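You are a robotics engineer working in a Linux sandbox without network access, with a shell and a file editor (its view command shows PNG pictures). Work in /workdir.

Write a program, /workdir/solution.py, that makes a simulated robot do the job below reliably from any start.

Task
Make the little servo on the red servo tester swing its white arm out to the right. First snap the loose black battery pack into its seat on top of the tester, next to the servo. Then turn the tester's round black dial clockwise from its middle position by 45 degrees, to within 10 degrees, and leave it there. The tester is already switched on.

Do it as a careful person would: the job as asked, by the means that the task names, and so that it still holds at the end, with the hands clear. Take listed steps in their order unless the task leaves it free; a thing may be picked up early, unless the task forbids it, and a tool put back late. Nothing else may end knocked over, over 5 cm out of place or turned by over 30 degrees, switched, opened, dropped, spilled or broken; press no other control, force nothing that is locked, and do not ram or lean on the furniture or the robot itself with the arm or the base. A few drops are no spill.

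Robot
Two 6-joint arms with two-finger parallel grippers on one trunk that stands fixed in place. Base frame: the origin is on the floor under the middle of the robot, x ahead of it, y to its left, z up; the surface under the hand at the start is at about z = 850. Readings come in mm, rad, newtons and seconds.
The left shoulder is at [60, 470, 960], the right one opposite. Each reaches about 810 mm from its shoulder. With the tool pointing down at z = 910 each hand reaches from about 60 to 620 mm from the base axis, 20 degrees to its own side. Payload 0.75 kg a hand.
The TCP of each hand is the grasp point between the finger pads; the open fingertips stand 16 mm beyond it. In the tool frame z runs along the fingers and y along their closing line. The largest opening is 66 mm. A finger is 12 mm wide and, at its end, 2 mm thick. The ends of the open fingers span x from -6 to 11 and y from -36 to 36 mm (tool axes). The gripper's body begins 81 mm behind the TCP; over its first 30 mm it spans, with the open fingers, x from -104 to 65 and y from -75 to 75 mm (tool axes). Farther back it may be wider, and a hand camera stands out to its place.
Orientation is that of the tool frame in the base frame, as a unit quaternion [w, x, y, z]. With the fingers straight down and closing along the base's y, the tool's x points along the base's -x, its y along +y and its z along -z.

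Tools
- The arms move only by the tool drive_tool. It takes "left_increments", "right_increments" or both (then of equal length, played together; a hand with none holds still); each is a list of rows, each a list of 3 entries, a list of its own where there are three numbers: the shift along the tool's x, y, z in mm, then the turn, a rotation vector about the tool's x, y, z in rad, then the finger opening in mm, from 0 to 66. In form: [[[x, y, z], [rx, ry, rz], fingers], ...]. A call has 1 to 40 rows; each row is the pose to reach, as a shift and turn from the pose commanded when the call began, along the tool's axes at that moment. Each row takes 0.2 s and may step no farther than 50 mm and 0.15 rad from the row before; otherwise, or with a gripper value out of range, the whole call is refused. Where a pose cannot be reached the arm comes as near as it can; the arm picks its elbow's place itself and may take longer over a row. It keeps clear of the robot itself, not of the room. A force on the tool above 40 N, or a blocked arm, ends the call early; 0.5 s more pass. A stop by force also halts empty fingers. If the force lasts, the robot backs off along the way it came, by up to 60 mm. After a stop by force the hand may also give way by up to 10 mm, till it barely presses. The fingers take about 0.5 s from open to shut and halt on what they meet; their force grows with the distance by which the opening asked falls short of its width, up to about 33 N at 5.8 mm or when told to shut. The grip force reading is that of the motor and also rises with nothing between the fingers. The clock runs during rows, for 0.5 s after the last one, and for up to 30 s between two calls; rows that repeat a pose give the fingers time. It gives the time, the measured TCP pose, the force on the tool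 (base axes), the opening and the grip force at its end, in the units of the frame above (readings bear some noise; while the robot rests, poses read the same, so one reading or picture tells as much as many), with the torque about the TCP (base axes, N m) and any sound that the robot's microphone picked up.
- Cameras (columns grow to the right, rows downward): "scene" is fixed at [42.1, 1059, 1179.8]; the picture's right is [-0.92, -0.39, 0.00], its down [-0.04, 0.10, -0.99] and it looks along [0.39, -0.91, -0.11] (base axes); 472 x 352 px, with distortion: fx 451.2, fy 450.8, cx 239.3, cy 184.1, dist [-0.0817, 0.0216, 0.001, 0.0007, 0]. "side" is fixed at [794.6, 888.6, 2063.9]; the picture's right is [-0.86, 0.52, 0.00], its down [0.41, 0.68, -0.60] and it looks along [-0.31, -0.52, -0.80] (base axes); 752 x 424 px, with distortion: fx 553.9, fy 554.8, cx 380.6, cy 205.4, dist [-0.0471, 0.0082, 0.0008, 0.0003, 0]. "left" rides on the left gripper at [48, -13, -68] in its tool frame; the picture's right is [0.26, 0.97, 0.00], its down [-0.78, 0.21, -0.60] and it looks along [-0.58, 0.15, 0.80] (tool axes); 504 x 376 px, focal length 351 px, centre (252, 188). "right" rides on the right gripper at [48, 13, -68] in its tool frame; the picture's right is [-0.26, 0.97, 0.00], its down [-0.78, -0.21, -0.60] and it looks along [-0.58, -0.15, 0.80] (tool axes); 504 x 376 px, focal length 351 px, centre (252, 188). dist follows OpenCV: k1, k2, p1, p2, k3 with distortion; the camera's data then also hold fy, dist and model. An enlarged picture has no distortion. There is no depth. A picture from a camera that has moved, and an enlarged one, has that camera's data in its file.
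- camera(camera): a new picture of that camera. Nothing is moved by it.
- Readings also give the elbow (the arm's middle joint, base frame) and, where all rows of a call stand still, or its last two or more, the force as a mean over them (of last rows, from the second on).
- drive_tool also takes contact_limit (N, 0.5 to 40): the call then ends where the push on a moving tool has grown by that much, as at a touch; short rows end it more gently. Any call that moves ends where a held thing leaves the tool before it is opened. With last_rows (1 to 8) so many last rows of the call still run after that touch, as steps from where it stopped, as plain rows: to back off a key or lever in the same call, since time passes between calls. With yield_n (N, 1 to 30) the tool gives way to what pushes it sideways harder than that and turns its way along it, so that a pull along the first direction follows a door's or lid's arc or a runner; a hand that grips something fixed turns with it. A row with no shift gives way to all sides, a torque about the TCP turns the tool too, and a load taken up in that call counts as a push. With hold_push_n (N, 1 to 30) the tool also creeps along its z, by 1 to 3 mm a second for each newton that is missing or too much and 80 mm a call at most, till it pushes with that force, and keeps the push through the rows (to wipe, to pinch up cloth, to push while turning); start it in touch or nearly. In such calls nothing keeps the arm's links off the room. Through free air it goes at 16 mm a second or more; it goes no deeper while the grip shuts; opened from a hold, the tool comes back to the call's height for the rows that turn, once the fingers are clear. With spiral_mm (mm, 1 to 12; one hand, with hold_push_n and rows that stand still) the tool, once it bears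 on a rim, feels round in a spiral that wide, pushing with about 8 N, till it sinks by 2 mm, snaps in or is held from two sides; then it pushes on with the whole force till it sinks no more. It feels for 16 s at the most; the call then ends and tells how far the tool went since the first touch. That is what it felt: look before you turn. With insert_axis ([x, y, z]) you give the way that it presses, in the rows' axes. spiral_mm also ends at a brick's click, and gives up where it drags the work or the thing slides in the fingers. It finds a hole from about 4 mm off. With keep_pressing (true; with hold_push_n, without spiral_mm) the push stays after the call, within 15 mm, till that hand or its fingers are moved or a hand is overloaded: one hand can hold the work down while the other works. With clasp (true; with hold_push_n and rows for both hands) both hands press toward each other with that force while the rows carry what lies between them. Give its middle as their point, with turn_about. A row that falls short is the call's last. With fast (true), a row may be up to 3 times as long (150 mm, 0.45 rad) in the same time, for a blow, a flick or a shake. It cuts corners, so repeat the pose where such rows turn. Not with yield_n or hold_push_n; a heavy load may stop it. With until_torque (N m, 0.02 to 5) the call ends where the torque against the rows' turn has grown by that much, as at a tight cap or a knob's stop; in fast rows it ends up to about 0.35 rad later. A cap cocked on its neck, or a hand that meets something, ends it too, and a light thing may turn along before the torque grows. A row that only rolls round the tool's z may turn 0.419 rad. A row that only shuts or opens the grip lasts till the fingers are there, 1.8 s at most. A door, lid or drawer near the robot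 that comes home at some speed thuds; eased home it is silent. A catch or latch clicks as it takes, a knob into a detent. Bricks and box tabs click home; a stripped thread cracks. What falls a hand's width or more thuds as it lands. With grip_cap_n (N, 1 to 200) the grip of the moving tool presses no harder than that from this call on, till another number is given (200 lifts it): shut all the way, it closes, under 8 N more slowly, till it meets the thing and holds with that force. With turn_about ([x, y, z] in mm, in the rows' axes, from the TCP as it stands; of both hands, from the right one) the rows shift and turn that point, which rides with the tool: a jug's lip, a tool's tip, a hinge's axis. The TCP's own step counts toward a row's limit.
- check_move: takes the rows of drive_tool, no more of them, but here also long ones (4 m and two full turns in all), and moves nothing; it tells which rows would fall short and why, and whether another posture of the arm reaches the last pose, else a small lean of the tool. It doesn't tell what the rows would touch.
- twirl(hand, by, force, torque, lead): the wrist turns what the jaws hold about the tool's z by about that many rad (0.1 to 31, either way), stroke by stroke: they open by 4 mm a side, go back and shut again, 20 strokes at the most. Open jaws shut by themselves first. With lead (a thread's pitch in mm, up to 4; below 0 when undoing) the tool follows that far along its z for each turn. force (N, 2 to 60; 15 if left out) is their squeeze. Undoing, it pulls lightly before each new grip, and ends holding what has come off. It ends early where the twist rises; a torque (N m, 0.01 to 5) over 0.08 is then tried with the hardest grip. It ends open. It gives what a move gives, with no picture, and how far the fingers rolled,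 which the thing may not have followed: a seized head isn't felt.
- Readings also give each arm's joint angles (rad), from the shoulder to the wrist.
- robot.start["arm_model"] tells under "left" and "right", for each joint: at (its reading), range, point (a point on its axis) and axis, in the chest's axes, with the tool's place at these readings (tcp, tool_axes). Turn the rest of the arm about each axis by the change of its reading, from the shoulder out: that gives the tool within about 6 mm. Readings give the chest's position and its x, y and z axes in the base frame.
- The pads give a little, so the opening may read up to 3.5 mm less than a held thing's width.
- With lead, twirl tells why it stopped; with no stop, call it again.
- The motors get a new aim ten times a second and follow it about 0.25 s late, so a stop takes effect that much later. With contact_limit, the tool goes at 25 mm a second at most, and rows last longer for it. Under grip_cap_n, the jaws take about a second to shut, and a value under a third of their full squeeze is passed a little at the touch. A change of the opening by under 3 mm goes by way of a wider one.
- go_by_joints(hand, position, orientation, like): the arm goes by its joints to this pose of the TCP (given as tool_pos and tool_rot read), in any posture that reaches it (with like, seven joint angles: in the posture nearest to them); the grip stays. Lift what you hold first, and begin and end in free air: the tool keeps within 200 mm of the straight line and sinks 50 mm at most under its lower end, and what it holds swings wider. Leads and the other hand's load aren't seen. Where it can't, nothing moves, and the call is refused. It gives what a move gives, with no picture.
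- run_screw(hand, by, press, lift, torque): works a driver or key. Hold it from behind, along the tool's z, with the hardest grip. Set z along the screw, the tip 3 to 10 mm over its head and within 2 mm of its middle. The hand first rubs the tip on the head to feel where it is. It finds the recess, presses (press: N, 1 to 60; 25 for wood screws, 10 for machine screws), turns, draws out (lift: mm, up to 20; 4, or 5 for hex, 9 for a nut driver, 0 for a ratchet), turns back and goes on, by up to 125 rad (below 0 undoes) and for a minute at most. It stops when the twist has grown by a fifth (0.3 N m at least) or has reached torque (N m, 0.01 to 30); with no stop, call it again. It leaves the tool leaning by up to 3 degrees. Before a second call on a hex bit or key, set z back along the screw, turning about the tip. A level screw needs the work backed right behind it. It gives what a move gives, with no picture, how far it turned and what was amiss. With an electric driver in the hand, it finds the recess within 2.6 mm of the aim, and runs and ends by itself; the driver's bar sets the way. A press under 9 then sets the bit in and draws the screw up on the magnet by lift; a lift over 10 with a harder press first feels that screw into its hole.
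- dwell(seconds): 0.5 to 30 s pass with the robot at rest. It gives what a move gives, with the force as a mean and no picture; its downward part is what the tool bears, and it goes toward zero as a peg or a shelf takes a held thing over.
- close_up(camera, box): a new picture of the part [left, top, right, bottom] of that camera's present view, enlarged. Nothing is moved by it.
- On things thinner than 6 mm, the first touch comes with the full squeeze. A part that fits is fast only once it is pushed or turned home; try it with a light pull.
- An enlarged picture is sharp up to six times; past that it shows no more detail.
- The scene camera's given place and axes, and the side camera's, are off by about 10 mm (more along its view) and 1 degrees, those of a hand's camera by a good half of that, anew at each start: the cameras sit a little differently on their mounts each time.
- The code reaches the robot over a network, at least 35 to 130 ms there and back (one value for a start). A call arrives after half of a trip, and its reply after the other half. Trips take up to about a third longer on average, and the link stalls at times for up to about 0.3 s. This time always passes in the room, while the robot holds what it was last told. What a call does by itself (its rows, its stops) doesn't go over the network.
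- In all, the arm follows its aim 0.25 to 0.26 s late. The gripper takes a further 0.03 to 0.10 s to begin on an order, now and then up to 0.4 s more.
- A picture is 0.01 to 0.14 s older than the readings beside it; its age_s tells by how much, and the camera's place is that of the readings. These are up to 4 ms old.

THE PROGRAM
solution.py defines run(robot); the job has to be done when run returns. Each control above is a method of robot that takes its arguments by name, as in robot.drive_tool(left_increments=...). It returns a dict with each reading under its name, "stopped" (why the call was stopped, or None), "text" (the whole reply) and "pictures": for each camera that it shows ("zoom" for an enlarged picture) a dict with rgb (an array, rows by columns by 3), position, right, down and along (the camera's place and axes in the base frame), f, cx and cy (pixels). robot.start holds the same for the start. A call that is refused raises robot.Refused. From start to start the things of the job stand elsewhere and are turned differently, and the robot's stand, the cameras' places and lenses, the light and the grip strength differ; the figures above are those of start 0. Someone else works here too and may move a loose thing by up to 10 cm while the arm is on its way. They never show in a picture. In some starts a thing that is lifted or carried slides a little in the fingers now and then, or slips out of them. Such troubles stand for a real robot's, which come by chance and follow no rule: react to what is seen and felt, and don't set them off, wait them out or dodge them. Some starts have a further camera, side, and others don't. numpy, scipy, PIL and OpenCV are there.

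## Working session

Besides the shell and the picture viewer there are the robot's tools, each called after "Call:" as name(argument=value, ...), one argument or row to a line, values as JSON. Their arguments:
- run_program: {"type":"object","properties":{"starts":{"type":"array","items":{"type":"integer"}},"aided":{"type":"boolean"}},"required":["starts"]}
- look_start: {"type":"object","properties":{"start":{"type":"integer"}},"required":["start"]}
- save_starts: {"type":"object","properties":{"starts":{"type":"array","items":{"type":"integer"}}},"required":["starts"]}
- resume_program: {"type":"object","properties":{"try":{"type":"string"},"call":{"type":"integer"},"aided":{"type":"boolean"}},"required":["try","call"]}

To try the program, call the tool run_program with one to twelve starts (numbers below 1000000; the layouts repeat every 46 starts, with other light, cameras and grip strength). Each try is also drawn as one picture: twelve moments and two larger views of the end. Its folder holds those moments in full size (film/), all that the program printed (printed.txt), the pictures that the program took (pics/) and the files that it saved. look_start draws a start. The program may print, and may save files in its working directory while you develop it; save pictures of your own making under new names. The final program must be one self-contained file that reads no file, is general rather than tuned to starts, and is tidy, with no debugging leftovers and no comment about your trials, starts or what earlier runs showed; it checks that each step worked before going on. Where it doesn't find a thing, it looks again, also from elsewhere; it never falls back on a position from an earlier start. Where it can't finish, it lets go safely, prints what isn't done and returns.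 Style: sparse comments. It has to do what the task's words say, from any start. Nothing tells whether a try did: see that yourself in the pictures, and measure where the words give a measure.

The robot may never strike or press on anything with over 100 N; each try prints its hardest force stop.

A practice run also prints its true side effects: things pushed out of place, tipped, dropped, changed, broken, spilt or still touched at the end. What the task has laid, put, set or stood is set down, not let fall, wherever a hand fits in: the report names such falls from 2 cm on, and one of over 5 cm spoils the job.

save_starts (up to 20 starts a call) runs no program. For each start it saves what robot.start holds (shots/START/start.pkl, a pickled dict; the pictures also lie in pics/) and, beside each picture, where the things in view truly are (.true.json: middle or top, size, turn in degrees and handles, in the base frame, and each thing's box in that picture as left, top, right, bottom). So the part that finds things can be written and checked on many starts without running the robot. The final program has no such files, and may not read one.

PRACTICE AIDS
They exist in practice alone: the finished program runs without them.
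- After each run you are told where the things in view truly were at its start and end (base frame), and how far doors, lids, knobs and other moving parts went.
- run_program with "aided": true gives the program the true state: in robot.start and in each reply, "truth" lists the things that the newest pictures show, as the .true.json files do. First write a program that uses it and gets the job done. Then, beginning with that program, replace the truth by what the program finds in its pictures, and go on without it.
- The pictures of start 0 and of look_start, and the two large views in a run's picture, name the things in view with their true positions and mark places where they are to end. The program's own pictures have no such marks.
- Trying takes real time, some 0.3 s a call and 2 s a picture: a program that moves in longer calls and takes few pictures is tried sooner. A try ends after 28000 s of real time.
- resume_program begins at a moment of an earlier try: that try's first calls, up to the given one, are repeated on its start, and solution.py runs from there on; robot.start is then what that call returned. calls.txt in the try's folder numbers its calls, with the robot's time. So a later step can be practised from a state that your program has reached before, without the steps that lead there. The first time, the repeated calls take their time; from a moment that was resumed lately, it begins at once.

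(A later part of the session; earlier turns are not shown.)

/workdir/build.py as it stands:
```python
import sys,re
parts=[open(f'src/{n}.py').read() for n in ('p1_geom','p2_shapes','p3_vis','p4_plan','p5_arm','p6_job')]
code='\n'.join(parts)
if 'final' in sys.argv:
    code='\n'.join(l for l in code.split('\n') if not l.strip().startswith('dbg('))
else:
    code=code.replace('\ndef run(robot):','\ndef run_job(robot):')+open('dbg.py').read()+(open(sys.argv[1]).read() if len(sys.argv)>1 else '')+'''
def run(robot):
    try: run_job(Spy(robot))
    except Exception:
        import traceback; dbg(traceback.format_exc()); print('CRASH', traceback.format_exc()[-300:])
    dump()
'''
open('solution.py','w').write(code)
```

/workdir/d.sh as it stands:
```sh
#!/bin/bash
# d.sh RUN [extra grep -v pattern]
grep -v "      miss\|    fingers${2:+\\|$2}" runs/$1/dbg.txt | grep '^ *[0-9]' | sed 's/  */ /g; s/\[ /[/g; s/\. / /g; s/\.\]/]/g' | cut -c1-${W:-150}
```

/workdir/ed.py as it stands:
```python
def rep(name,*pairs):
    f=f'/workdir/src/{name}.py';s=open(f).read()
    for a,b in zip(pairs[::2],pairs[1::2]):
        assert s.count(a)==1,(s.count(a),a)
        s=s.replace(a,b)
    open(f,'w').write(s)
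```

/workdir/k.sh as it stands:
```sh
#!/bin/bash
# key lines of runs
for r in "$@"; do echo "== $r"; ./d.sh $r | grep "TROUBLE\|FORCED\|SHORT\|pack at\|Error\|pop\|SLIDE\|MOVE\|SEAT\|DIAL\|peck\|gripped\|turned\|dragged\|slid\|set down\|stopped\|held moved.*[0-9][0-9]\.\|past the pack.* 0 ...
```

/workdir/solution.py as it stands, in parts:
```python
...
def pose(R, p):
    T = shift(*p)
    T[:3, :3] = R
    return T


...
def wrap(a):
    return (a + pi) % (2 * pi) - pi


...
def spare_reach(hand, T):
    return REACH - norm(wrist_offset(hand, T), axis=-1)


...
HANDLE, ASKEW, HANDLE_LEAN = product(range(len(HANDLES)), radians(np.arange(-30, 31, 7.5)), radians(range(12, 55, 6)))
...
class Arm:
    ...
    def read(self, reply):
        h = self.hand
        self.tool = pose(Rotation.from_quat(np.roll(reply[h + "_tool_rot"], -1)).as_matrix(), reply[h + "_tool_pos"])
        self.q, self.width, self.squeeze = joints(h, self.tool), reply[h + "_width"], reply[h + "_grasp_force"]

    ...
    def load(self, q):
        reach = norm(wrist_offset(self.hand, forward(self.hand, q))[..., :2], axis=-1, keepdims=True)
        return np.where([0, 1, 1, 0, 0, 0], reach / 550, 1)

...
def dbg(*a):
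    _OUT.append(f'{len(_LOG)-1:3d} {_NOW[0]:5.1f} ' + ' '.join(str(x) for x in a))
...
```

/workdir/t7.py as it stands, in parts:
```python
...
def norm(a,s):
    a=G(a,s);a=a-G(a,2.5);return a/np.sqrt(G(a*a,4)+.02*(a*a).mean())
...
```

```bash
cd /workdir; python3 - <<'E'
from ed import rep
rep('p4_plan','axis=-1) / 43, abs(np.arctan2(move[..., 1, 0], move[..., 0, 0])) / radians(26))','axis=-1) / 41, abs(np.arctan2(move[..., 1, 0], move[..., 0, 0])) / radians(25))',
'radians(np.arange(-48, 49, 6)))\n    places','radians(np.arange(-49, 50, 7)))\n    places')
E
python3 build.py; python3 t16.py | grep "drag\|DRAG\|NO" | cut -c1-170; ./k.sh 023_start27 023_start29 023_start28 023_start23
```

```text
0 drag left side0 askew0 lean30 n0 [-20.   0.] -7 | seat right 42 1.9 | dial right 45 lean30 0.8 0.6s
1 drag left side0 askew7 lean42 n0 [-60.  20.] -42 | seat left 42 1.6 | dial left 45 lean30 0.4 | BACK ('left', 0, 0.0) 1.2s
4 drag left side2 askew0 lean54 n2 [-40.  30.] -21 | move right [460. -80.] -120 | seat left 42 1.7 | dial left 45 lean36 1.1 | BACK ('left', 2, 0.0) 2.5s
8 drag right side0 askew0 lean48 n0 [-30. -10.] -21 | seat right 42 2.1 | dial right 45 lean30 0.2 0.7s
9 drag left side0 askew0 lean24 n0 [-20.   0.] 0 | move right [420. -80.] -75 | seat left 30 1.2 | dial left 45 lean30 1.3 1.9s
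12 drag right side0 askew7 lean24 n0 [-50. -20.] 7 | seat right 30 1.9 | dial right 45 lean36 0.7 | BACK ('right', 0, 0.0) 1.2s
14 drag right side2 askew30 lean54 n0 [0. 0.] -7 | seat right 42 1.4 | dial right 25 lean48 4.7 0.7s
15 drag right side0 askew0 lean30 n0 [-30.  30.] 0 | move right [ 340. -160.] 0 | seat left 42 1.7 | dial right 25 lean42 4.6 | BACK ('right', 0, 0.0) 3.2s
17 drag left side0 askew0 lean24 n0 [-30.  10.] 0 | seat left 30 1.0 | dial left 45 lean36 1.0 0.7s
18 seat right 24 0.1 | DRAG2 right side5 askew0 lean24 n0 [-10.   0.] 7 | dial left 20 lean48 5.5 0.9s
20 move right [ 460. -160.] 180 | seat right 30 1.2 | DRAG2 right side1 askew-30 lean36 n0 [-50. -20.] -28 | dial right 25 lean24 4.5 | BACK ('right', 1, 0.0) 5.8s
21 drag left side0 askew0 lean36 n0 [-20.   0.] -14 | seat right 42 2.4 | dial left 45 lean42 2.1 0.6s
22 drag left side2 askew0 lean42 n0 [-20.  20.] -14 | move right [460. -80.] -120 | seat left 42 1.2 | dial left 45 lean30 0.5 2.0s
28 drag right side2 askew0 lean48 n0 [-20. -20.] -21 | seat right 42 1.9 | dial right 45 lean36 0.7 0.7s
32 drag left side0 askew0 lean24 n0 [-40.  10.] 7 | seat left 30 1.7 | dial left 45 lean30 0.2 | BACK ('left', 0, 0.0) 1.3s
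34 drag left side0 askew15 lean42 n0 [-30. -20.] -7 | seat right 42 2.5 | dial right 45 lean42 1.6 0.8s
35 move right [460.   0.] 0 | seat left 24 0.1 | DRAG2 left side5 askew0 lean54 n0 [-40.   0.] 28 | dial left 20 lean42 6.6 | BACK ('left', 5, 0.0) 6.1s
== 023_start27
11 pack at [451.2 -208 865 ] r[-0 -0 -90.7] up|11 SEAT ('right', 7) 2.5|27 gripped 47.1 33.1 off [-0.6 0.9 0.3]|30 'stopped in row 9 (right hand): the held thing left the tool; the commanded pose is now the measured one']|31 TROUBLE the pack slipped out of the fingers|40 pack at [442.4 -240.8 865 ] r[0 0 -46.5] up|40 SEAT ('right', 8) 1.4|56 gripped 47.4 33.2 off [0.3 0.5 0.3]|63 'stopped in row 5 (right hand)|65 'heard: snap', 'stopped in row 3 (right hand)|67 peck [0 0] [-0.4 0.4 0.9] r[-0 0.4 0.1] -> [-0.7 0.5 0.7] r[-0.2 0.4 0.3] True|75 DIAL ('right', 8, 128) -45|83 gripped dial 23.8 9.8 off [-2.2 -0.3 3.9]|84 turned -45 -> 44.2|92 DIAL ('right', 0, 43) -4|100 gripped dial 23.5 9.8 off [-0.5 0.3 1.1]|101 turned -5 -> 44.7|
== 023_start29
11 pack at [451.3 3.5 865 ] r[0 0 -88.1] up|11 MOVE PACK left 18 [420 0 865] r[0 0 180] False|20 gripped 43.1 33.1 off [1.4 -1.6 0.6]|27 set down [-3.7 0.8 3.9]|36 pack at [411.3 6.4 865 ] r[0 0 179.8] up|36 SEAT ('left', 29) 1.1|51 gripped 47.6 33.4 off [0 0.3 -0.8]|58 peck [0 0] [0.5 0.2 4.5] r[0.7 -0.5 2 ] -> [1.2 0.8 -0.5] r[0.1 -1.2 1.2] True|66 DIAL ('left', 6, 430) -45|75 gripped dial 23.1 9.6 off [1.1 -0.2 -0.2]|76 turned -38 -> 37.8|81 'stopped in row 3 (left hand)|86 DIAL ('left', 1, 417) -7|94 gripped dial 23.1 10.1 off [0.4 0.3 2.6]|95 turned -7 -> 45.0|
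== 023_start28
11 pack at [446.1 -191.6 865 ] r[0 0 -87.8] up|11 SLIDE ('right', 182) [-27.9 -22.8 -0 ]|18 gripped servo 53.9 17.9|19 slid [3 5 -3]|23 dragged [-22.5 -25.2 0 ]|28 pack at [454.8 -197.2 865 ] r[0 0 -89.7] up|28 SEAT ('right', 21) 1.7|43 gripped 43.1 31.5 off [-1.2 1.1 1.5]|52 peck [0 0] [-0.3 -1.4 1 ] r[-0.5 0.6 -0.1] -> [-0.8 -1.2 -1.2] r[-0.6 0.8 -0.2] True|60 DIAL ('right', 9, 308) -45|68 gripped dial 23.5 9.9 off [1 0.1 0 ]|69 turned -45 -> 45.0|
== 023_start23
11 pack at [457.2 3.4 865 ] r[0 0 -87.7] up|11 MOVE PACK right 29 [420 0 865] r[0 0 180] False|19 gripped 47.5 32.9 off [-2.1 1.8 1.4]|26 set down [0.6 0.1 -2.3]|37 pack at [418.1 -19.6 865 ] r[0 0 178.2] up|37 SEAT ('left', 29) 0.3|51 gripped 47.2 33.2 off [-1.7 -1.1 -0.3]|58 peck [0 0] [0 -0.7 4.9] r[-0 -0 0.1] -> [1 -0.2 2.8] r[-0 -0.3 -0 ] False|63 peck [0 1.6] [0.4 2.3 4.2] r[-0.2 -0.2 -0 ] -> [1.3 1.7 0 ] r[-0.1 -0.7 0.2] True|71 DIAL ('left', 5, 395) -45|80 gripped dial 23.4 9.8 off [-0.1 -0.1 0.5]|81 turned -38 -> 36.5|89 DIAL ('left', 1, 382) -7|97 gripped dial 23.6 9.4 off [1.8 1.1 0.6]|98 turned -7 -> 44.9|
```

Call:
run_program(
  starts=[80,59,58,61,64,66,81,47],
)

```text
start 80: the program ran to its end; ended at 791 s after 340 calls; force stops 9, the hardest at 40 N; side effects: none; picture: runs/024_start80/film.png
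truly, at the start (base frame, mm): servo tester middle [611.0, -17.0, 884.0], turned -37.0 degrees; servo angle dial middle [566.0, -13.0, 889.0], turned to -0.0 degrees (shut -90.0, open 90.0); battery pack middle [500.0, -200.0, 865.0], turned -90.0 degrees; jumper wire middle [556.0, 78.0, 852.0], turned 50.0 degrees; servo tester switch middle [599.0, -43.0, 882.0], turned to 12.0 degrees (shut -12.0, open 12.0); sweep button middle [627.0, -65.0, 883.0], slid to -0.0 (shut 0.0, open 3.0); servo horn middle [609.0, 27.0, 921.0], turned to -0.0 degrees (shut -92.0, open 92.0); jumper wire middle [579.0, 201.0, 852.0], turned -55.0 degrees; practice board middle [620.0, 140.0, 858.0], turned -86.0 degrees; flux brush middle [588.0, 275.0, 866.0], turned -32.0 degrees; jumper wire middle [619.0, 229.0, 852.0], turned -15.0 degrees; alcohol dispenser dish middle [600.0, 350.0, 950.0], slid to -0.0 (shut 0.0, open 7.0)
truly, at the end (base frame, mm): servo tester middle [615.0, -24.0, 884.0], turned -28.0 degrees; servo angle dial middle [570.0, -28.0, 889.0], turned to 43.4 degrees (shut -90.0, open 90.0); alcohol dispenser dish middle [600.0, 350.0, 950.0], slid to -0.0 (shut 0.0, open 7.0); alcohol dispenser middle [600.0, 350.0, 894.0], turned -90.0 degrees; printed block middle [605.0, 472.0, 863.0], turned -66.0 degrees; flux brush middle [588.0, 275.0, 866.0], turned -32.0 degrees
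truly, parts that move: servo angle dial turns from -90 (shut) to 90 (open) degrees: -0 at the start, -0.8 to 43.5 on the way, 43.4 at the end; servo tester switch turns from -12 (shut) to 12 (open) degrees: 12 at the start, 12 to 12 on the way, 12 at the end; sweep button slides from 0 (shut) to 3 (open) mm: -0 at the start, -0 to -0 on the way, -0 at the end; servo horn turns from -92 (shut) to 92 (open) degrees: -0 at the start, -0.5 to 43.1 on the way, 43.1 at the end; alcohol dispenser dish slides from 0 (shut) to 7 (open) mm: -0 at the start, -0 to -0 on the way, -0 at the end
Setback: the right hand finds no grip within reach
Setback: stopped in row 2 (right hand): the force on the tool passed its limit 
Done.

start 59: the program ran to its end; ended at 219 s after 104 calls; force stops 0; side effects: none; picture: runs/024_start59/film.png
truly, at the start (base frame, mm): servo tester middle [607.0, 149.0, 884.0], turned 126.0 degrees; servo angle dial middle [649.0, 132.0, 889.0], turned to -0.0 degrees (shut -90.0, open 90.0); battery pack middle [450.0, 0.0, 865.0], turned -90.0 degrees; jumper wire middle [506.0, 278.0, 852.0], turned 50.0 degrees; servo horn middle [596.0, 107.0, 921.0], turned to -0.0 degrees (shut -92.0, open 92.0); sweep button middle [605.0, 199.0, 883.0], slid to -0.0 (shut 0.0, open 3.0); servo tester switch middle [626.0, 170.0, 882.0], turned to 12.0 degrees (shut -12.0, open 12.0); practice board middle [570.0, 340.0, 858.0], turned -86.0 degrees; jumper wire middle [528.0, 402.0, 852.0], turned -55.0 degrees
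truly, at the end (base frame, mm): servo tester middle [603.0, 150.0, 884.0], turned 125.0 degrees; servo angle dial middle [645.0, 133.0, 889.0], turned to 48.0 degrees (shut -90.0, open 90.0); alcohol dispenser dish middle [550.0, 550.0, 950.0], slid to -0.0 (shut 0.0, open 7.0); flux brush middle [538.0, 475.0, 866.0], turned -32.0 degrees; alcohol dispenser middle [550.0, 550.0, 894.0], turned -90.0 degrees; jumper wire middle [528.0, 402.0, 852.0], turned -55.0 degrees; jumper wire middle [506.0, 278.0, 852.0], turned 50.0 degrees; jumper wire middle [569.0, 429.0, 852.0], turned -15.0 degrees; practice board middle [570.0, 340.0, 858.0], turned -86.0 degrees; printed block middle [555.0, 672.0, 863.0], turned -66.0 degrees; three-way terminal block middle [628.0, 365.0, 857.0], turned -62.0 degrees
truly, parts that move: servo angle dial turns from -90 (shut) to 90 (open) degrees: -0 at the start, -3.4 to 48 on the way, 48 at the end; servo horn turns from -92 (shut) to 92 (open) degrees: -0 at the start, -3.2 to 47.5 on the way, 47.5 at the end; sweep button slides from 0 (shut) to 3 (open) mm: -0 at the start, -0 to -0 on the way, -0 at the end; servo tester switch turns from -12 (shut) to 12 (open) degrees: 12 at the start, 12 to 12 on the way, 12 at the end; alcohol dispenser dish slides from 0 (shut) to 7 (open) mm: -0 at the start, -0 to -0 on the way, -0 at the end; gears drawer slides from 0 (shut) to 118 (open) mm: 0 at the start, 0 to 0 on the way, 0 at the end; terminals drawer slides from 0 (shut) to 118 (open) mm: 0 at the start, 0 to 0 on the way, 0 at the end; fourth-lowest-row far-left drawer slides from 0 (shut) to 118 (open) mm: 0 at the start, 0 to 0 on the way, 0 at the end
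Done.

start 58: the program ran to its end; ended at 424 s after 211 calls; force stops 14, the hardest at 40 N; side effects: none; picture: runs/024_start58/film.png
truly, at the start (base frame, mm): servo tester middle [633.0, -85.0, 884.0], turned 40.0 degrees; servo angle dial middle [619.0, -128.0, 889.0], turned to -0.0 degrees (shut -90.0, open 90.0); jumper wire middle [506.0, 28.0, 852.0], turned 50.0 degrees; battery pack middle [450.0, -250.0, 865.0], turned -90.0 degrees; jumper wire middle [529.0, 151.0, 852.0], turned -55.0 degrees; practice board middle [570.0, 90.0, 858.0], turned -86.0 degrees; servo horn middle [590.0, -78.0, 921.0], turned to -0.0 degrees (shut -92.0, open 92.0); flux brush middle [538.0, 225.0, 866.0], turned -32.0 degrees; jumper wire middle [569.0, 179.0, 852.0], turned -15.0 degrees; alcohol dispenser dish middle [550.0, 300.0, 950.0], slid to -0.0 (shut 0.0, open 7.0); alcohol dispenser middle [550.0, 300.0, 894.0], turned -90.0 degrees; three-way terminal block middle [628.0, 115.0, 857.0], turned -62.0 degrees; servo tester switch middle [656.0, -103.0, 882.0], turned to 12.0 degrees (shut -12.0, open 12.0)
truly, at the end (base frame, mm): servo tester middle [626.0, -80.0, 884.0], turned 42.0 degrees; servo angle dial middle [613.0, -123.0, 889.0], turned to 45.4 degrees (shut -90.0, open 90.0); alcohol dispenser dish middle [550.0, 300.0, 950.0], slid to -0.0 (shut 0.0, open 7.0); vise crank middle [540.0, 533.0, 886.0], turned to 0.0 degrees (shut 0.0, open 3960.0); printed block middle [555.0, 422.0, 863.0], turned -66.0 degrees; alcohol dispenser middle [550.0, 300.0, 894.0], turned -90.0 degrees; scrap cup middle [550.0, 670.0, 880.0], turned -90.0 degrees; vise jaw middle [630.0, 535.0, 885.0], slid to 0.0 (shut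 0.0, open 44.0); flux brush middle [538.0, 225.0, 866.0], turned -32.0 degrees
truly, parts that move: servo angle dial turns from -90 (shut) to 90 (open) degrees: -0 at the start, -0 to 45.4 on the way, 45.4 at the end; servo horn turns from -92 (shut) to 92 (open) degrees: -0 at the start, -0 to 45 on the way, 45 at the end; alcohol dispenser dish slides from 0 (shut) to 7 (open) mm: -0 at the start, -0 to -0 on the way, -0 at the end; servo tester switch turns from -12 (shut) to 12 (open) degrees: 12 at the start, 12 to 12 on the way, 12 at the end; vise crank turns from 0 (shut) to 3960 (open) degrees: 0 at the start, 0 to 0 on the way, 0 at the end; vise jaw slides from 0 (shut) to 44 (open) mm: 0 at the start, 0 to 0 on the way, 0 at the end; sweep button slides from 0 (shut) to 3 (open) mm: -0 at the start, -0 to -0 on the way, -0 at the end; fifth-lowest-row far-left drawer slides from 0 (shut) to 118 (open) mm: 0 at the start, 0 to 0 on the way, 0 at the end
Setback: stopped in row 3 (left hand): the force on the tool passed its limit a
Done.

start 61: the program ran to its end; ended at 275 s after 124 calls; force stops 0; side effects: none; picture: runs/024_start61/film.png
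truly, at the start (base frame, mm): servo tester middle [627.0, -69.0, 884.0], turned 67.0 degrees; servo angle dial middle [634.0, -113.0, 889.0], turned to -0.0 degrees (shut -90.0, open 90.0); battery pack middle [450.0, -250.0, 865.0], turned -90.0 degrees; jumper wire middle [506.0, 28.0, 852.0], turned 50.0 degrees; jumper wire middle [528.0, 152.0, 852.0], turned -55.0 degrees; servo horn middle [585.0, -82.0, 921.0], turned to -0.0 degrees (shut -92.0, open 92.0); practice board middle [570.0, 90.0, 858.0], turned -86.0 degrees; flux brush middle [538.0, 225.0, 866.0], turned -32.0 degrees; alcohol dispenser dish middle [550.0, 300.0, 950.0], slid to -0.0 (shut 0.0, open 7.0); jumper wire middle [569.0, 179.0, 852.0], turned -15.0 degrees; alcohol dispenser middle [550.0, 300.0, 894.0], turned -90.0 degrees; three-way terminal block middle [628.0, 115.0, 857.0], turned -62.0 degrees; servo tester switch middle [655.0, -74.0, 882.0], turned to 12.0 degrees (shut -12.0, open 12.0)
truly, at the end (base frame, mm): servo tester middle [595.0, -45.0, 884.0], turned 59.0 degrees; servo angle dial middle [597.0, -90.0, 889.0], turned to 40.3 degrees (shut -90.0, open 90.0); alcohol dispenser dish middle [550.0, 300.0, 950.0], slid to -0.0 (shut 0.0, open 7.0); vise crank middle [540.0, 533.0, 886.0], turned to 0.0 degrees (shut 0.0, open 3960.0); printed block middle [555.0, 422.0, 863.0], turned -66.0 degrees; alcohol dispenser middle [550.0, 300.0, 894.0], turned -90.0 degrees; scrap cup middle [550.0, 670.0, 880.0], turned -90.0 degrees; vise jaw middle [630.0, 535.0, 885.0], slid to 0.0 (shut 0.0, open 44.0); flux brush middle [538.0, 225.0, 866.0], turned -32.0 degrees
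truly, parts that move: servo angle dial turns from -90 (shut) to 90 (open) degrees: -0 at the start, -0 to 40.3 on the way, 40.3 at the end; servo horn turns from -92 (shut) to 92 (open) degrees: -0 at the start, -0 to 39.8 on the way, 39.8 at the end; alcohol dispenser dish slides from 0 (shut) to 7 (open) mm: -0 at the start, -0 to -0 on the way, -0 at the end; servo tester switch turns from -12 (shut) to 12 (open) degrees: 12 at the start, 12 to 12 on the way, 12 at the end; vise crank turns from 0 (shut) to 3960 (open) degrees: 0 at the start, 0 to 0 on the way, 0 at the end; vise jaw slides from 0 (shut) to 44 (open) mm: 0 at the start, 0 to 0 on the way, 0 at the end; sweep button slides from 0 (shut) to 3 (open) mm: -0 at the start, -0 to -0 on the way, -0 at the end; relays drawer slides from 0 (shut) to 118 (open) mm: 0 at the start, 0 to 0 on the way, 0 at the end
Done.

start 64: the program ran to its end; ended at 218 s after 87 calls; force stops 0; side effects: none; picture: runs/024_start64/film.png
truly, at the start (base frame, mm): servo tester middle [544.0, -58.0, 884.0], turned 174.0 degrees; servo angle dial middle [584.0, -38.0, 889.0], turned to -0.0 degrees (shut -90.0, open 90.0); battery pack middle [500.0, -200.0, 865.0], turned -90.0 degrees; sweep button middle [505.0, -26.0, 883.0], slid to -0.0 (shut 0.0, open 3.0); servo horn middle [568.0, -94.0, 921.0], turned to -0.0 degrees (shut -92.0, open 92.0); servo tester switch middle [541.0, -30.0, 882.0], turned to 12.0 degrees (shut -12.0, open 12.0); jumper wire middle [556.0, 78.0, 852.0], turned 50.0 degrees; jumper wire middle [578.0, 202.0, 852.0], turned -55.0 degrees; practice board middle [620.0, 140.0, 858.0], turned -86.0 degrees; flux brush middle [588.0, 275.0, 866.0], turned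 -32.0 degrees; jumper wire middle [619.0, 229.0, 852.0], turned -15.0 degrees; alcohol dispenser dish middle [600.0, 350.0, 950.0], slid to -0.0 (shut 0.0, open 7.0)
truly, at the end (base frame, mm): servo tester middle [542.0, -57.0, 884.0], turned 175.0 degrees; servo angle dial middle [582.0, -36.0, 889.0], turned to 46.0 degrees (shut -90.0, open 90.0); alcohol dispenser dish middle [600.0, 350.0, 950.0], slid to -0.0 (shut 0.0, open 7.0); alcohol dispenser middle [600.0, 350.0, 894.0], turned -90.0 degrees; vise crank middle [590.0, 583.0, 886.0], turned to 0.0 degrees (shut 0.0, open 3960.0); printed block middle [605.0, 472.0, 863.0], turned -66.0 degrees; flux brush middle [588.0, 275.0, 866.0], turned -32.0 degrees
truly, parts that move: servo angle dial turns from -90 (shut) to 90 (open) degrees: -0 at the start, -0 to 46.3 on the way, 46 at the end; sweep button slides from 0 (shut) to 3 (open) mm: -0 at the start, -0 to -0 on the way, -0 at the end; servo horn turns from -92 (shut) to 92 (open) degrees: -0 at the start, -0 to 45.9 on the way, 45.9 at the end; servo tester switch turns from -12 (shut) to 12 (open) degrees: 12 at the start, 12 to 12 on the way, 12 at the end; alcohol dispenser dish slides from 0 (shut) to 7 (open) mm: -0 at the start, -0 to -0 on the way, -0 at the end; vise crank turns from 0 (shut) to 3960 (open) degrees: 0 at the start, 0 to 0 on the way, 0 at the end
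Done.

start 66: the program ran to its end; ended at 292 s after 152 calls; force stops 0; side effects: none; picture: runs/024_start66/film.png
truly, at the start (base frame, mm): servo tester middle [616.0, -81.0, 884.0], turned 135.0 degrees; servo angle dial middle [660.0, -91.0, 889.0], turned to -0.0 degrees (shut -90.0, open 90.0); battery pack middle [450.0, -150.0, 865.0], turned -90.0 degrees; jumper wire middle [506.0, 128.0, 852.0], turned 50.0 degrees; servo horn middle [612.0, -125.0, 921.0], turned to -0.0 degrees (shut -92.0, open 92.0); practice board middle [570.0, 190.0, 858.0], turned -86.0 degrees; jumper wire middle [529.0, 251.0, 852.0], turned -55.0 degrees; sweep button middle [606.0, -32.0, 883.0], slid to -0.0 (shut 0.0, open 3.0); servo tester switch middle [632.0, -57.0, 882.0], turned to 12.0 degrees (shut -12.0, open 12.0); flux brush middle [538.0, 325.0, 866.0], turned -32.0 degrees; jumper wire middle [569.0, 279.0, 852.0], turned -15.0 degrees; three-way terminal block middle [628.0, 215.0, 857.0], turned -62.0 degrees; alcohol dispenser dish middle [550.0, 400.0, 950.0], slid to -0.0 (shut 0.0, open 7.0)
truly, at the end (base frame, mm): servo tester middle [614.0, -87.0, 884.0], turned 133.0 degrees; servo angle dial middle [657.0, -99.0, 889.0], turned to 46.1 degrees (shut -90.0, open 90.0); alcohol dispenser dish middle [550.0, 400.0, 950.0], slid to -0.0 (shut 0.0, open 7.0); alcohol dispenser middle [550.0, 400.0, 894.0], turned -90.0 degrees; printed block middle [555.0, 522.0, 863.0], turned -66.0 degrees; flux brush middle [538.0, 325.0, 866.0], turned -32.0 degrees; vise crank middle [540.0, 633.0, 886.0], turned to 0.0 degrees (shut 0.0, open 3960.0); jumper wire middle [529.0, 251.0, 852.0], turned -55.0 degrees; jumper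 wire middle [569.0, 279.0, 852.0], turned -15.0 degrees
truly, parts that move: servo angle dial turns from -90 (shut) to 90 (open) degrees: -0 at the start, -0.1 to 46.1 on the way, 46.1 at the end; servo horn turns from -92 (shut) to 92 (open) degrees: -0 at the start, -0 to 45.9 on the way, 45.9 at the end; sweep button slides from 0 (shut) to 3 (open) mm: -0 at the start, -0 to -0 on the way, -0 at the end; servo tester switch turns from -12 (shut) to 12 (open) degrees: 12 at the start, 12 to 12 on the way, 12 at the end; alcohol dispenser dish slides from 0 (shut) to 7 (open) mm: -0 at the start, -0 to -0 on the way, -0 at the end; vise crank turns from 0 (shut) to 3960 (open) degrees: 0 at the start, 0 to 0 on the way, 0 at the end; bottom-row far-left drawer slides from 0 (shut) to 118 (open) mm: 0 at the start, 0 to 0 on the way, 0 at the end
Done.

start 81: the program ran to its end; ended at 371 s after 185 calls; force stops 0; side effects: none; picture: runs/024_start81/film.png
truly, at the start (base frame, mm): servo tester middle [644.0, 176.0, 884.0], turned 90.0 degrees; servo angle dial middle [668.0, 138.0, 889.0], turned to -0.0 degrees (shut -90.0, open 90.0); jumper wire middle [506.0, 278.0, 852.0], turned 50.0 degrees; jumper wire middle [529.0, 401.0, 852.0], turned -55.0 degrees; practice board middle [570.0, 340.0, 858.0], turned -86.0 degrees; alcohol dispenser dish middle [550.0, 550.0, 950.0], slid to -0.0 (shut 0.0, open 7.0); flux brush middle [538.0, 475.0, 866.0], turned -32.0 degrees; jumper wire middle [569.0, 429.0, 852.0], turned -15.0 degrees; battery pack middle [450.0, 0.0, 865.0], turned -90.0 degrees; three-way terminal block middle [628.0, 365.0, 857.0], turned -62.0 degrees; alcohol dispenser middle [550.0, 550.0, 894.0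], turned -90.0 degrees; servo horn middle [610.0, 148.0, 921.0], turned to -0.0 degrees (shut -92.0, open 92.0); sweep button middle [672.0, 218.0, 883.0], slid to -0.0 (shut 0.0, open 3.0); servo tester switch middle [672.0, 182.0, 882.0], turned to 12.0 degrees (shut -12.0, open 12.0); tied wire coil middle [695.0, 468.0, 855.0], turned -50.0 degrees; soldering iron cord middle [722.0, 470.0, 859.0]
truly, at the end (base frame, mm): servo tester middle [612.0, 197.0, 884.0], turned 110.0 degrees; servo angle dial middle [647.0, 170.0, 889.0], turned to 47.3 degrees (shut -90.0, open 90.0); alcohol dispenser dish middle [550.0, 550.0, 950.0], slid to -0.0 (shut 0.0, open 7.0); flux brush middle [538.0, 475.0, 866.0], turned -32.0 degrees; alcohol dispenser middle [550.0, 550.0, 894.0], turned -90.0 degrees; jumper wire middle [529.0, 401.0, 852.0], turned -55.0 degrees; jumper wire middle [506.0, 278.0, 852.0], turned 50.0 degrees; jumper wire middle [569.0, 429.0, 852.0], turned -15.0 degrees; practice board middle [570.0, 340.0, 858.0], turned -86.0 degrees; battery pack middle [574.0, 224.0, 896.0], turned 111.0 degrees; printed block middle [555.0, 672.0, 863.0], turned -66.0 degrees; three-way terminal block middle [628.0, 365.0, 857.0], turned -62.0 degrees
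truly, parts that move: servo angle dial turns from -90 (shut) to 90 (open) degrees: -0 at the start, -0.8 to 47.3 on the way, 47.3 at the end; alcohol dispenser dish slides from 0 (shut) to 7 (open) mm: -0 at the start, -0 to -0 on the way, -0 at the end; servo horn turns from -92 (shut) to 92 (open) degrees: -0 at the start, -0.6 to 47 on the way, 47 at the end; sweep button slides from 0 (shut) to 3 (open) mm: -0 at the start, -0 to -0 on the way, -0 at the end; servo tester switch turns from -12 (shut) to 12 (open) degrees: 12 at the start, 12 to 12 on the way, 12 at the end; gears drawer slides from 0 (shut) to 118 (open) mm: 0 at the start, 0 to 0 on the way, 0 at the end; terminals drawer slides from 0 (shut) to 118 (open) mm: 0 at the start, 0 to 0 on the way, 0 at the end; relays drawer slides from 0 (shut) to 118 (open) mm: 0 at the start, 0 to 0 on the way, 0 at the end
Setback: the pack slipped out of the fingers
Done.

start 47: the program ran to its end; ended at 655 s after 313 calls; force stops 14, the hardest at 40 N; side effects: servo tester was pushed out of place; picture: runs/024_start47/film.png
truly, at the start (base frame, mm): servo tester middle [704.0, 179.0, 884.0], turned -43.0 degrees; servo angle dial middle [660.0, 187.0, 889.0], turned to -0.0 degrees (shut -90.0, open 90.0); battery pack middle [500.0, 50.0, 865.0], turned -90.0 degrees; jumper wire middle [556.0, 328.0, 852.0], turned 50.0 degrees; practice board middle [620.0, 390.0, 858.0], turned -86.0 degrees; jumper wire middle [578.0, 452.0, 852.0], turned -55.0 degrees; servo horn middle [706.0, 223.0, 921.0], turned to -0.0 degrees (shut -92.0, open 92.0); flux brush middle [588.0, 525.0, 866.0], turned -32.0 degrees; servo tester switch middle [689.0, 154.0, 882.0], turned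 to 12.0 degrees (shut -12.0, open 12.0)
truly, at the end (base frame, mm): servo tester middle [655.0, 242.0, 884.0], turned 35.0 degrees; servo angle dial middle [637.0, 201.0, 889.0], turned to -0.0 degrees (shut -90.0, open 90.0); alcohol dispenser dish middle [600.0, 600.0, 950.0], slid to -0.0 (shut 0.0, open 7.0); flux brush middle [588.0, 525.0, 866.0], turned -32.0 degrees; jumper wire middle [556.0, 328.0, 852.0], turned 50.0 degrees; alcohol dispenser middle [600.0, 600.0, 894.0], turned -90.0 degrees; servo horn middle [613.0, 254.0, 921.0], turned to -0.0 degrees (shut -92.0, open 92.0); practice board middle [620.0, 390.0, 858.0], turned -86.0 degrees; jumper wire middle [619.0, 479.0, 852.0], turned -15.0 degrees
truly, parts that move: servo angle dial turns from -90 (shut) to 90 (open) degrees: -0 at the start, -0 to -0 on the way, -0 at the end; servo horn turns from -92 (shut) to 92 (open) degrees: -0 at the start, -0 to -0 on the way, -0 at the end; servo tester switch turns from -12 (shut) to 12 (open) degrees: 12 at the start, 12 to 12 on the way, 12 at the end; alcohol dispenser dish slides from 0 (shut) to 7 (open) mm: -0 at the start, -0 to -0 on the way, -0 at the end; sweep button slides from 0 (shut) to 3 (open) mm: -0 at the start, -0 to -0 on the way, -0 at the end; soldering station switch turns from -12 (shut) to 12 (open) degrees: -12 at the start, -12 to -12 on the way, -12 at the end; temperature dial turns from -120 (shut) to 120 (open) degrees: -60 at the start, -60 to -60 on the way, -60 at the end; relays drawer slides from 0 (shut) to 118 (open) mm: 0 at the start, 0 to 0 on the way, 0 at the end
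Setback: the tester is not where it was
Setback: the pack slipped out of the fingers
Setback: stopped in row 4 (left hand): the force on the tool passed its limit a
Setback: stopped in row 4 (left hand): the force on the tool passed its limit a
Setback: a pose is out of the left arm's reach
Setback: a pose is out of the left arm's reach
Setback: a pose is out of the left arm's reach
Setback: a pose is out of the left arm's reach
Setback: a pose is out of the left arm's reach
Not done: the dial is not at 45 degrees; the tester is not back in its place (a pose is out of the left arm's reach)
```

```bash
cd /workdir; W=150 ./d.sh 024_start47 "    tester\|    label\|None\|boxes\|mark\|past the" | sed "s/# drive_tool \[//; s/: the force on the tool passed.*/ F/" | cut -c1-125 | awk '!/close left (80|40)/' | head -120
```

```text
 8 23.2 tester at [693.6 180.5 880 ] r[0 -0 -41.1]
 16 49.0 pack at [500.1 45.3 865 ] r[0 0 -86.4] up
 16 49.0 SLIDE ('left', 59) [-57.4 -10.2 -0 ] r[0 0 35]
 20 56.7 close left 30 59 4.0 jump [1.3 -0.7 0.3] r[-0.2 0.1 -0.2] q [0.38 0.78 0.84 -0.04 1.01 -3.01]
 23 62.6 gripped servo 24.9 16.5
 24 66.3 slid [1.5 0.7 -1.3] r[-0.3 0.4 -0.2]
 29 72.4 TROUBLE the tester is not where it was
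 31 76.0 tester at [663.2 226.4 880 ] r[-0 0 17.6]
 34 81.6 pack at [503 44.3 865 ] r[0 0 -86.2] up
 34 81.6 SLIDE ('left', 34) [-33.9 -18.5 0 ] r[0 -0 -29.4]
 38 88.7 close left 30 34 0.3 jump [-0.7 -1.3 0.3] r[-0.3 0.2 -0.3] q [0.52 0.64 1.06 -0.34 1.16 -2.21]
 41 94.5 gripped servo 19.7 19.0
 42 97.9 slid [-3.3 -1.6 5.6] r[0.1 -0.3 0.2]
 47 103.9 dragged [-68.4 -25.9 -0 ] r[-0 0 28.3]
 49 107.5 tester at [640.3 204.3 880 ] r[-0 -0 -11.1]
 52 113.4 pack at [499.7 45.2 865 ] r[0 0 -86.5] up
 52 113.4 SEAT ('left', 8) 1.8
 58 122.6 close left 15 8 1.8 jump [0.1 -0.4 0.2] r[-0.2 0.2 -0.1] q [0.42 0.83 0.84 -0.13 0.96 -2.88]
 64 139.6 close left 30 8 0.2 jump [2.2 0.8 0.9] r[-0.8 0 -0.3] q [0.62 0.69 1.16 0.45 0.99 2.05]
 67 144.7 gripped 47.6 33.0 off [0.7 1.2 -0.1] r[0.4 0.1 0.4]
 69 146.5 held moved [1.1 2.3 0.9] r[-0.5 1.4 -0.2]
 70 149.7 'stopped in row 8 (left hand): the held thing left the tool; the commanded pose is now the measured one']
 71 150.5 TROUBLE the pack slipped out of the fingers
 77 160.1 tester at [639 201.6 880 ] r[0 0 -11.4]
 80 166.3 pack at [504.2 53.4 865 ] r[0 0 -89] up
 80 166.3 SEAT ('left', 8) 1.8
 87 183.7 close left 15 8 1.8 jump [0.4 -0.4 0.2] r[-0.3 0.3 -0 ] q [0.42 0.84 0.83 -0.12 0.98 -2.88]
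 93 200.4 close left 30 8 0.2 jump [2.4 1.1 1.3] r[-0.7 0.5 -0.4] q [0.6 0.72 1.11 0.47 1.03 1.99]
 96 205.1 gripped 47.5 33.4 off [-0.2 0.7 -2.1] r[0.1 0.4 -0.1]
 98 206.8 held moved [0.8 1.7 1.2] r[-0.4 1.4 -0.4]
100 218.0 'stopped in row 5 (left hand) F
102 220.1 'stopped in row 4 (left hand) F
104 222.2 'stopped in row 4 (left hand) F
105 223.0 TROUBLE stopped in row 4 (left hand) F
107 233.1 'stopped in row 4 (left hand) F
109 235.2 'stopped in row 4 (left hand) F
111 237.3 'stopped in row 4 (left hand) F
113 239.2 'stopped in row 3 (left hand) F
116 242.8 held moved [1.7 -0.2 -1.6] r[1.5 4.3 0.4]
118 248.1 set down [1.2 -0.5 -3.1] r[-0.2 0.1 -0.9]
127 262.2 tester at [639.4 201.2 880 ] r[0 -0 -11.4]
130 267.5 pack at [506 52.1 865 ] r[0 0 -88.3] up
130 267.5 SEAT ('left', 8) 1.9
137 284.0 close left 15 8 1.9 jump [-0.1 -0.5 0.1] r[-0.3 0.2 -0.1] q [0.42 0.83 0.83 -0.13 0.97 -2.88]
143 300.5 close left 30 8 0.2 jump [2.6 0.9 1.2] r[-0.8 0.5 -0.3] q [0.6 0.73 1.1 0.47 1.04 2 ]
146 305.3 gripped 47.2 33.4 off [0.5 1 1.5] r[0.4 -0.1 0.1]
148 307.1 held moved [1.3 1.7 1 ] r[-0.4 1.3 -0.3]
150 318.2 'stopped in row 5 (left hand) F
152 320.3 'stopped in row 5 (left hand) F
154 322.4 'stopped in row 4 (left hand) F
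155 323.2 TROUBLE stopped in row 4 (left hand) F
157 333.8 'stopped in row 5 (left hand) F
159 335.9 'stopped in row 4 (left hand) F
161 338.1 'stopped in row 5 (left hand) F
163 340.0 'stopped in row 3 (left hand) F
166 343.4 held moved [5 0.2 -14.4] r[2.8 -0.6 0.8]
168 348.3 set down [-0.6 0.3 -0.2] r[-0.6 -0.2 -1 ]
177 362.1 tester at [639.7 201.2 880 ] r[-0 0 -11.5]
180 367.7 pack at [508.4 46.6 865 ] r[0 0 -87.3] up
180 367.7 SLIDE ('left', 55) [5.8 17.7 0 ] r[0 0 -77.3]
185 386.1 close left 30 55 3.5 jump [-1.1 -0.7 0.1] r[-0.2 0.3 -0.3] q [0.59 0.39 1.72 -1.29 0.5 -1.47]
188 392.2 gripped servo 20.3 19.2
188 392.2 TROUBLE a pose is out of the left arm's reach
194 403.4 tester at [646.2 211.9 880 ] r[0 0 0.5]
197 409.0 pack at [513.4 42.8 865 ] r[0 0 -86.8] up
197 409.0 SLIDE ('left', 55) [1.8 10.7 0 ] r[-0 0 -91.1]
201 417.7 close left 30 55 3.1 jump [-1.7 -1 -0.6] r[-0.2 0.3 -0.4] q [0.66 0.47 1.6 -1.21 0.74 -1.41]
204 423.9 gripped servo 20.8 16.1
204 423.9 TROUBLE a pose is out of the left arm's reach
210 434.7 tester at [652.5 221.1 880 ] r[0 -0 13.8]
213 439.3 pack at [519.1 41.8 865 ] r[0 0 -86.4] up
213 439.3 SLIDE ('left', 55) [-7.2 -4.8 0 ] r[-0 -0 -106.5]
217 447.3 close left 30 55 3.5 jump [-2.7 -1 -0.7] r[-0.2 0.4 -0.4] q [0.7 0.59 1.39 -1.11 1.01 -1.37]
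220 453.5 gripped servo 22.0 17.7
220 453.5 TROUBLE a pose is out of the left arm's reach
226 463.9 tester at [654.5 225.6 880 ] r[0 0 21.8]
229 469.0 pack at [513.1 42.8 865 ] r[0 0 -86.8] up
229 469.0 SLIDE ('left', 63) [-15.9 -14.1 0 ] r[-0 -0 -116.8]
233 478.0 close left 30 63 3.3 jump [-2.1 -0.8 -0.5] r[-0.1 0.2 -0.5] q [0.73 0.75 1.07 -1.02 1.33 -1.34]
236 484.4 gripped servo 21.5 19.2
236 484.4 TROUBLE a pose is out of the left arm's reach
242 494.5 tester at [655.8 242.2 880 ] r[-0 0 38.1]
245 500.1 pack at [519.2 42.1 865 ] r[0 0 -86.3] up
245 500.1 MOVE PACK left 8 [500 40 865] r[0 0 0] False
249 512.4 close left 30 8 0.2 jump [2 1.2 0.3] r[-0.7 -0.2 -0.3] q [0.61 0.75 1.06 0.42 1.05 2.06]
252 517.7 gripped 47.2 33.2 off [1.8 0.6 2.1] r[0.4 -0.2 0.2]
254 519.4 held moved [1 1.1 -10.8] r[-0.5 0.7 -0.6]
257 533.2 held moved [0.5 -0.1 -2.2] r[1.6 -1.4 0.6]
259 538.5 set down [0.1 0.8 -1.7] r[0.1 -0.3 0.1]
265 547.8 tester at [654.6 241.5 880 ] r[-0 0 38.2]
268 553.2 pack at [499.9 37.9 865 ] r[0 0 -0.1] up
268 553.2 SEAT ('left', 41) 0.4
275 573.4 close left 15 41 0.8 jump [0.1 -1.1 0.4] r[-0.2 -0.3 -0.1] q [0.18 0.82 0.87 0.37 1.13 2.3 ]
280 582.3 close left 30 41 0.1 jump [2.2 -2 0.8] r[-1.4 -0.4 0.2] q [0.63 0.82 0.92 0.41 1.23 2.1 ]
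283 587.7 gripped 43.6 33.3 off [-0.1 -0.2 -2.7] r[0.1 0.2 -0.2]
285 589.4 held moved [-1.1 -1.7 1 ] r[-1.5 -0.1 -0.1]
288 601.6 held moved [0.3 -0 -4 ] r[1.5 2.1 -0 ]
291 608.6 'heard: snap']
291 608.6 peck [0 0] [-0.6 0.5 3.4] r[0.3 0.3 0 ] -> [-1.3 0.7 0.4] r[0.4 0.9 0.3] True
297 617.4 tester at [656 238.3 880 ] r[0 -0 38]
298 617.4 in seat [-0.3 1.8 -2.9] r[4.8 1.4 0.1]
299 617.4 dial -0.0
299 617.4 SLIDE ('left', 54) [-25.7 -107.5 0 ] r[-0 -0 -78.9]
304 634.9 close left 30 31 5.3 jump [-4.6 -8.5 1.2] r[-1.6 1.1 -2.4] q [0.71 0.63 1.33 -1.09 1.09 -1.37]
307 641.3 gripped servo 21.9 19.9
307 641.3 TROUBLE a pose is out of the left arm's reach
```

```bash
cd /workdir; cat > t37.py <<'E'
from solution import *
import pickle,glob
rows=[]
for f in sorted(glob.glob('runs/02[1-4]*/log.pkl')):
    L=pickle.load(open(f,'rb'));out=[]
    for i,(n,k,r) in enumerate(L):
        if n!='drive_tool': continue
        h='left' if 'left_increments' in k else 'right'
        T=pose(Rotation.from_quat(np.roll(r[h+'_tool_rot'],-1)).as_matrix(),r[h+'_tool_pos'])
        sp=spare_reach(h,T);st='force' in str(r.get('stopped'))
        rows.append((sp,norm(r[h+'_contact_force']),st))
        if st: out.append(f'{i}:{sp:.0f}')
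    if out: print(f[5:-8],*out)
rows=np.array(rows)
for a,b in ((-9,3),(3,6),(6,10),(10,15),(15,20),(20,30),(30,50),(50,500)):
    m=(rows[:,0]>=a)&(rows[:,0]<b);print(a,b,m.sum(),'stops',int(rows[m,2].sum()),np.percentile(rows[m,1],[50,90,100]).round())
E
python3 t37.py;  W=150 ./d.sh 024_start80 "    tester\|    label\|None\|boxes\|mark\|past the\|close \|held m\|dial \|in seat\|tester at\|pack at" | sed "s/# drive_tool \[//; s/: the force on the tool passed.*/ F/; s/'stopped in //; s/ r\[[^]]*\]$//" | cut -c1-80 | tr '\n' '|'
```

```text
021_start15 53:21
022_start12 94:1 97:6 99:11 101:14 108:3 111:6
022_start17 21:9 23:11 25:13 73:6 75:6 79:10
023_start27 63:6 65:6
023_start29 81:7
024_start47 100:3 102:6 104:8 107:4 109:6 111:9 113:13 150:3 152:6 154:9 157:3 159:6 161:10 163:15
024_start58 61:16 76:6 79:8 81:8 84:8 88:5 90:6 92:8 94:5 96:8 98:10 100:15 102:18 161:17
024_start80 213:8 219:4 221:5 223:6 225:3 227:7 229:10 231:13 314:7
-9 3 57 stops 2 [19. 31. 36.]
3 6 44 stops 17 [23. 37. 39.]
6 10 75 stops 21 [23. 36. 40.]
10 15 147 stops 8 [26. 36. 39.]
15 20 145 stops 4 [21. 33. 39.]
20 30 364 stops 1 [18. 31. 38.]
30 50 896 stops 0 [13. 28. 35.]
50 500 1539 stops 0 [11. 22. 30.]
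 11 30.6 SLIDE ('left', 53) [-26.1 -31.9 0 ]| 20 57.8 gripped servo 21.1 18.3| 21 60.1 slid [2.8 -5.2 -0.4]| 26 66.3 dragged [-17 -11.1 0 ]| 33 87.3 SLIDE ('left', 44) [10.8 -18.7 0 ]| 42 113.0 gripped servo 20.5 20.9| 43 115.4 slid [0.1 -4.8 0.8]| 48 121.7 dragged [-0.5 -15 -0 ]| 55 143.6 SLIDE ('left', 45) [-3.2 -13.1 0 ]| 64 170.4 gripped servo 20.9 21.2| 65 172.4 slid [1.1 -4.5 -0.9]| 70 178.7 dragged [0.2 -15.5 -0 ]| 77 200.7 SLIDE ('left', 53) [-9.8 -4.6 0 ]| 86 227.8 gripped servo 21.2 20.5| 87 229.8 slid [0.5 3.7 -0.9]| 92 236.2 dragged [-3.1 -10.3 -0 ]| 99 257.9 SLIDE ('right', 190) [-7.5 -9.1 0 ]|107 278.1 gripped servo 53.5 21.0|108 280.5 slid [-1.2 2.1 0 ]|112 285.7 dragged [-2.7 -12 -0 ]|117 295.8 SLIDE ('left', 44) [-15.5 -13.8 0 ]|126 321.5 gripped servo 21.7 21.3|127 323.4 slid [0.2 -2.6 -0.2]|132 329.6 dragged [-13.2 -15.7 -0 ]|139 350.6 SEAT ('right', 21) 3.1|143 363.2 TROUBLE the right hand finds no grip within reach|151 377.3 SLIDE ('left', 44) [0.9 -18.3 0 ]|160 402.6 gripped servo 21.3 20.8|161 404.4 slid [0.5 -7.9 -0.9]|166 410.7 dragged [-9.3 -17.2 -0 ]|173 432.7 SLIDE ('right', 181) [5.7 -11.1 0 ]|180 450.9 gripped servo 53.8 21.5|181 452.9 slid [-1 -1.4 0.8]|185 458.0 dragged [-3.1 -27.2 -0 ]|190 468.0 SEAT ('right', 21) 2.6|205 502.4 gripped 43.4 21.0 off [-1.5 0.2 -0.2]|213 531.5 row 4 (right hand) F|216 536.5 peck [0 0] [-0.6 -0.3 2.9] r[0 -0.1 0.1] -> [-0.1 -0.4 3.9] r[-0.2 -0.|219 540.8 row 5 (right hand) F|221 543.1 row 2 (right hand) F|223 545.4 row 2 (right hand) F|224 546.2 TROUBLE stopped in row 2 (right hand) F|225 548.3 row 6 (right hand) F|227 550.6 row 5 (right hand) F|229 552.9 row 4 (right hand) F|231 555.2 row 3 (right hand) F|237 575.4 set down [0.2 -0.8 -1.4]|249 595.5 SLIDE ('right', 189) [-15.6 -14.6 0 ]|257 615.0 gripped servo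 55.8 21.6|258 617.0 slid [-0.7 2.9 1.6]|262 622.1 dragged [-16.3 -38.7 -0 ]|267 630.5 SEAT ('right', 21) 2.1|282 662.3 gripped 43.5 21.0 off [-0.4 0.5 -0.3]|291 693.8 'heard: snap']|291 693.8 peck [0 0] [0.3 -0 3.7] r[-0.2 -0.4 -0 ] -> [-0.6 -1 -0.9] r[-0.7 0.5 |299 702.8 DIAL ('right', 8, 190) -45|309 729.3 turned -46 -> 46.1|314 736.8 row 3 (right hand) F|319 740.8 SLIDE ('left', 53) [11.5 40.4 0 ]|328 768.3 gripped servo 24.1 21.2|329 770.5 slid [-0.9 6.2 -1.8]|334 776.8 dragged [5.1 5.4 -0 ]|
```

```bash
cd /workdir; cat > t38.py <<'E'
from solution import *
import glob
num=lambda s:[float(x) for x in re.findall(r'-?[0-9.]+',s)]
for f in sorted(glob.glob('runs/0[12]*/dbg.txt')):
    if f[5:8]<'021': continue
    ls=open(f).read().split('\n');last=None;out=[]
    for i,l in enumerate(ls):
        if ' tester at ' in l:
            y=num(l.split('tester at')[1])[5]
            if last and last[3]: out.append(f'h{HANDLE[last[0]]} a{degrees(ASKEW[last[0]]):.0f} w{last[3]:.0f} plan{last[1]:.0f} extra{degrees(wrap(radians(y-last[2]-last[1]*last[4]))):.0f}{"" if last[4] else "(grip only)"}')
            last=None;yaw0=y
        if 'SLIDE' in l: v=num(l.split('SLIDE')[1]);last=[int(v[0]),v[6],yaw0,0,0]
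        if 'gripped servo' in l and last: last[3]=num(l.split('servo')[1])[0]
        if ' slid [' in l and last: last[4]=1
    if out: print(f[5:-8],' | '.join(out))
E
python3 t38.py
```

```text
021_start12 h0 a7 w21 plan6 extra6
021_start15 h0 a0 w20 plan-12 extra1
021_start8 h0 a0 w20 plan12 extra-0
022_start12 h0 a7 w21 plan6 extra7
022_start16 h5 a-7 w50 plan12 extra-7
022_start17 h0 a0 w20 plan-0 extra-2
022_start21 h0 a0 w20 plan-12 extra0 | h0 a0 w20 plan-1 extra-0
022_start22 h2 a0 w54 plan-18 extra4
023_start28 h2 a0 w54 plan-18 extra-1
023_start32 h0 a0 w20 plan6 extra2
024_start47 h0 a22 w25 plan35 extra24 | h0 a0 w20 plan-29 extra1 | h0 a15 w20 plan-77 extra12(grip only) | h0 a15 w21 plan-91 extra13(grip only) | h0 a15 w22 plan-106 extra8(grip only) | h0 a22 w22 plan-117 extra16(grip only)
024_start58 h0 a0 w20 plan14 extra-2 | h0 a0 w20 plan1 extra-2 | h0 a0 w20 plan-13 extra1
024_start61 h0 a0 w20 plan-7 extra1 | h0 a0 w20 plan1 extra1
024_start66 h1 a-30 w56 plan-28 extra2 | h0 a-15 w23 plan9 extra-12 | h1 a-22 w57 plan29 extra-2
024_start80 h0 a15 w21 plan-7 extra14 | h0 a7 w20 plan-16 extra8 | h0 a7 w21 plan-8 extra7 | h0 a15 w21 plan-8 extra14 | h2 a7 w54 plan-14 extra9 | h0 a7 w22 plan-7 extra6 | h0 a7 w21 plan-7 extra7 | h2 a0 w54 plan-8 extra2 | h2 a7 w56 plan0 extra-0 | h0 a15 w24 plan7 extra10
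024_start81 h5 a0 w48 plan28 extra1 | h5 a0 w47 plan-9 extra1
```

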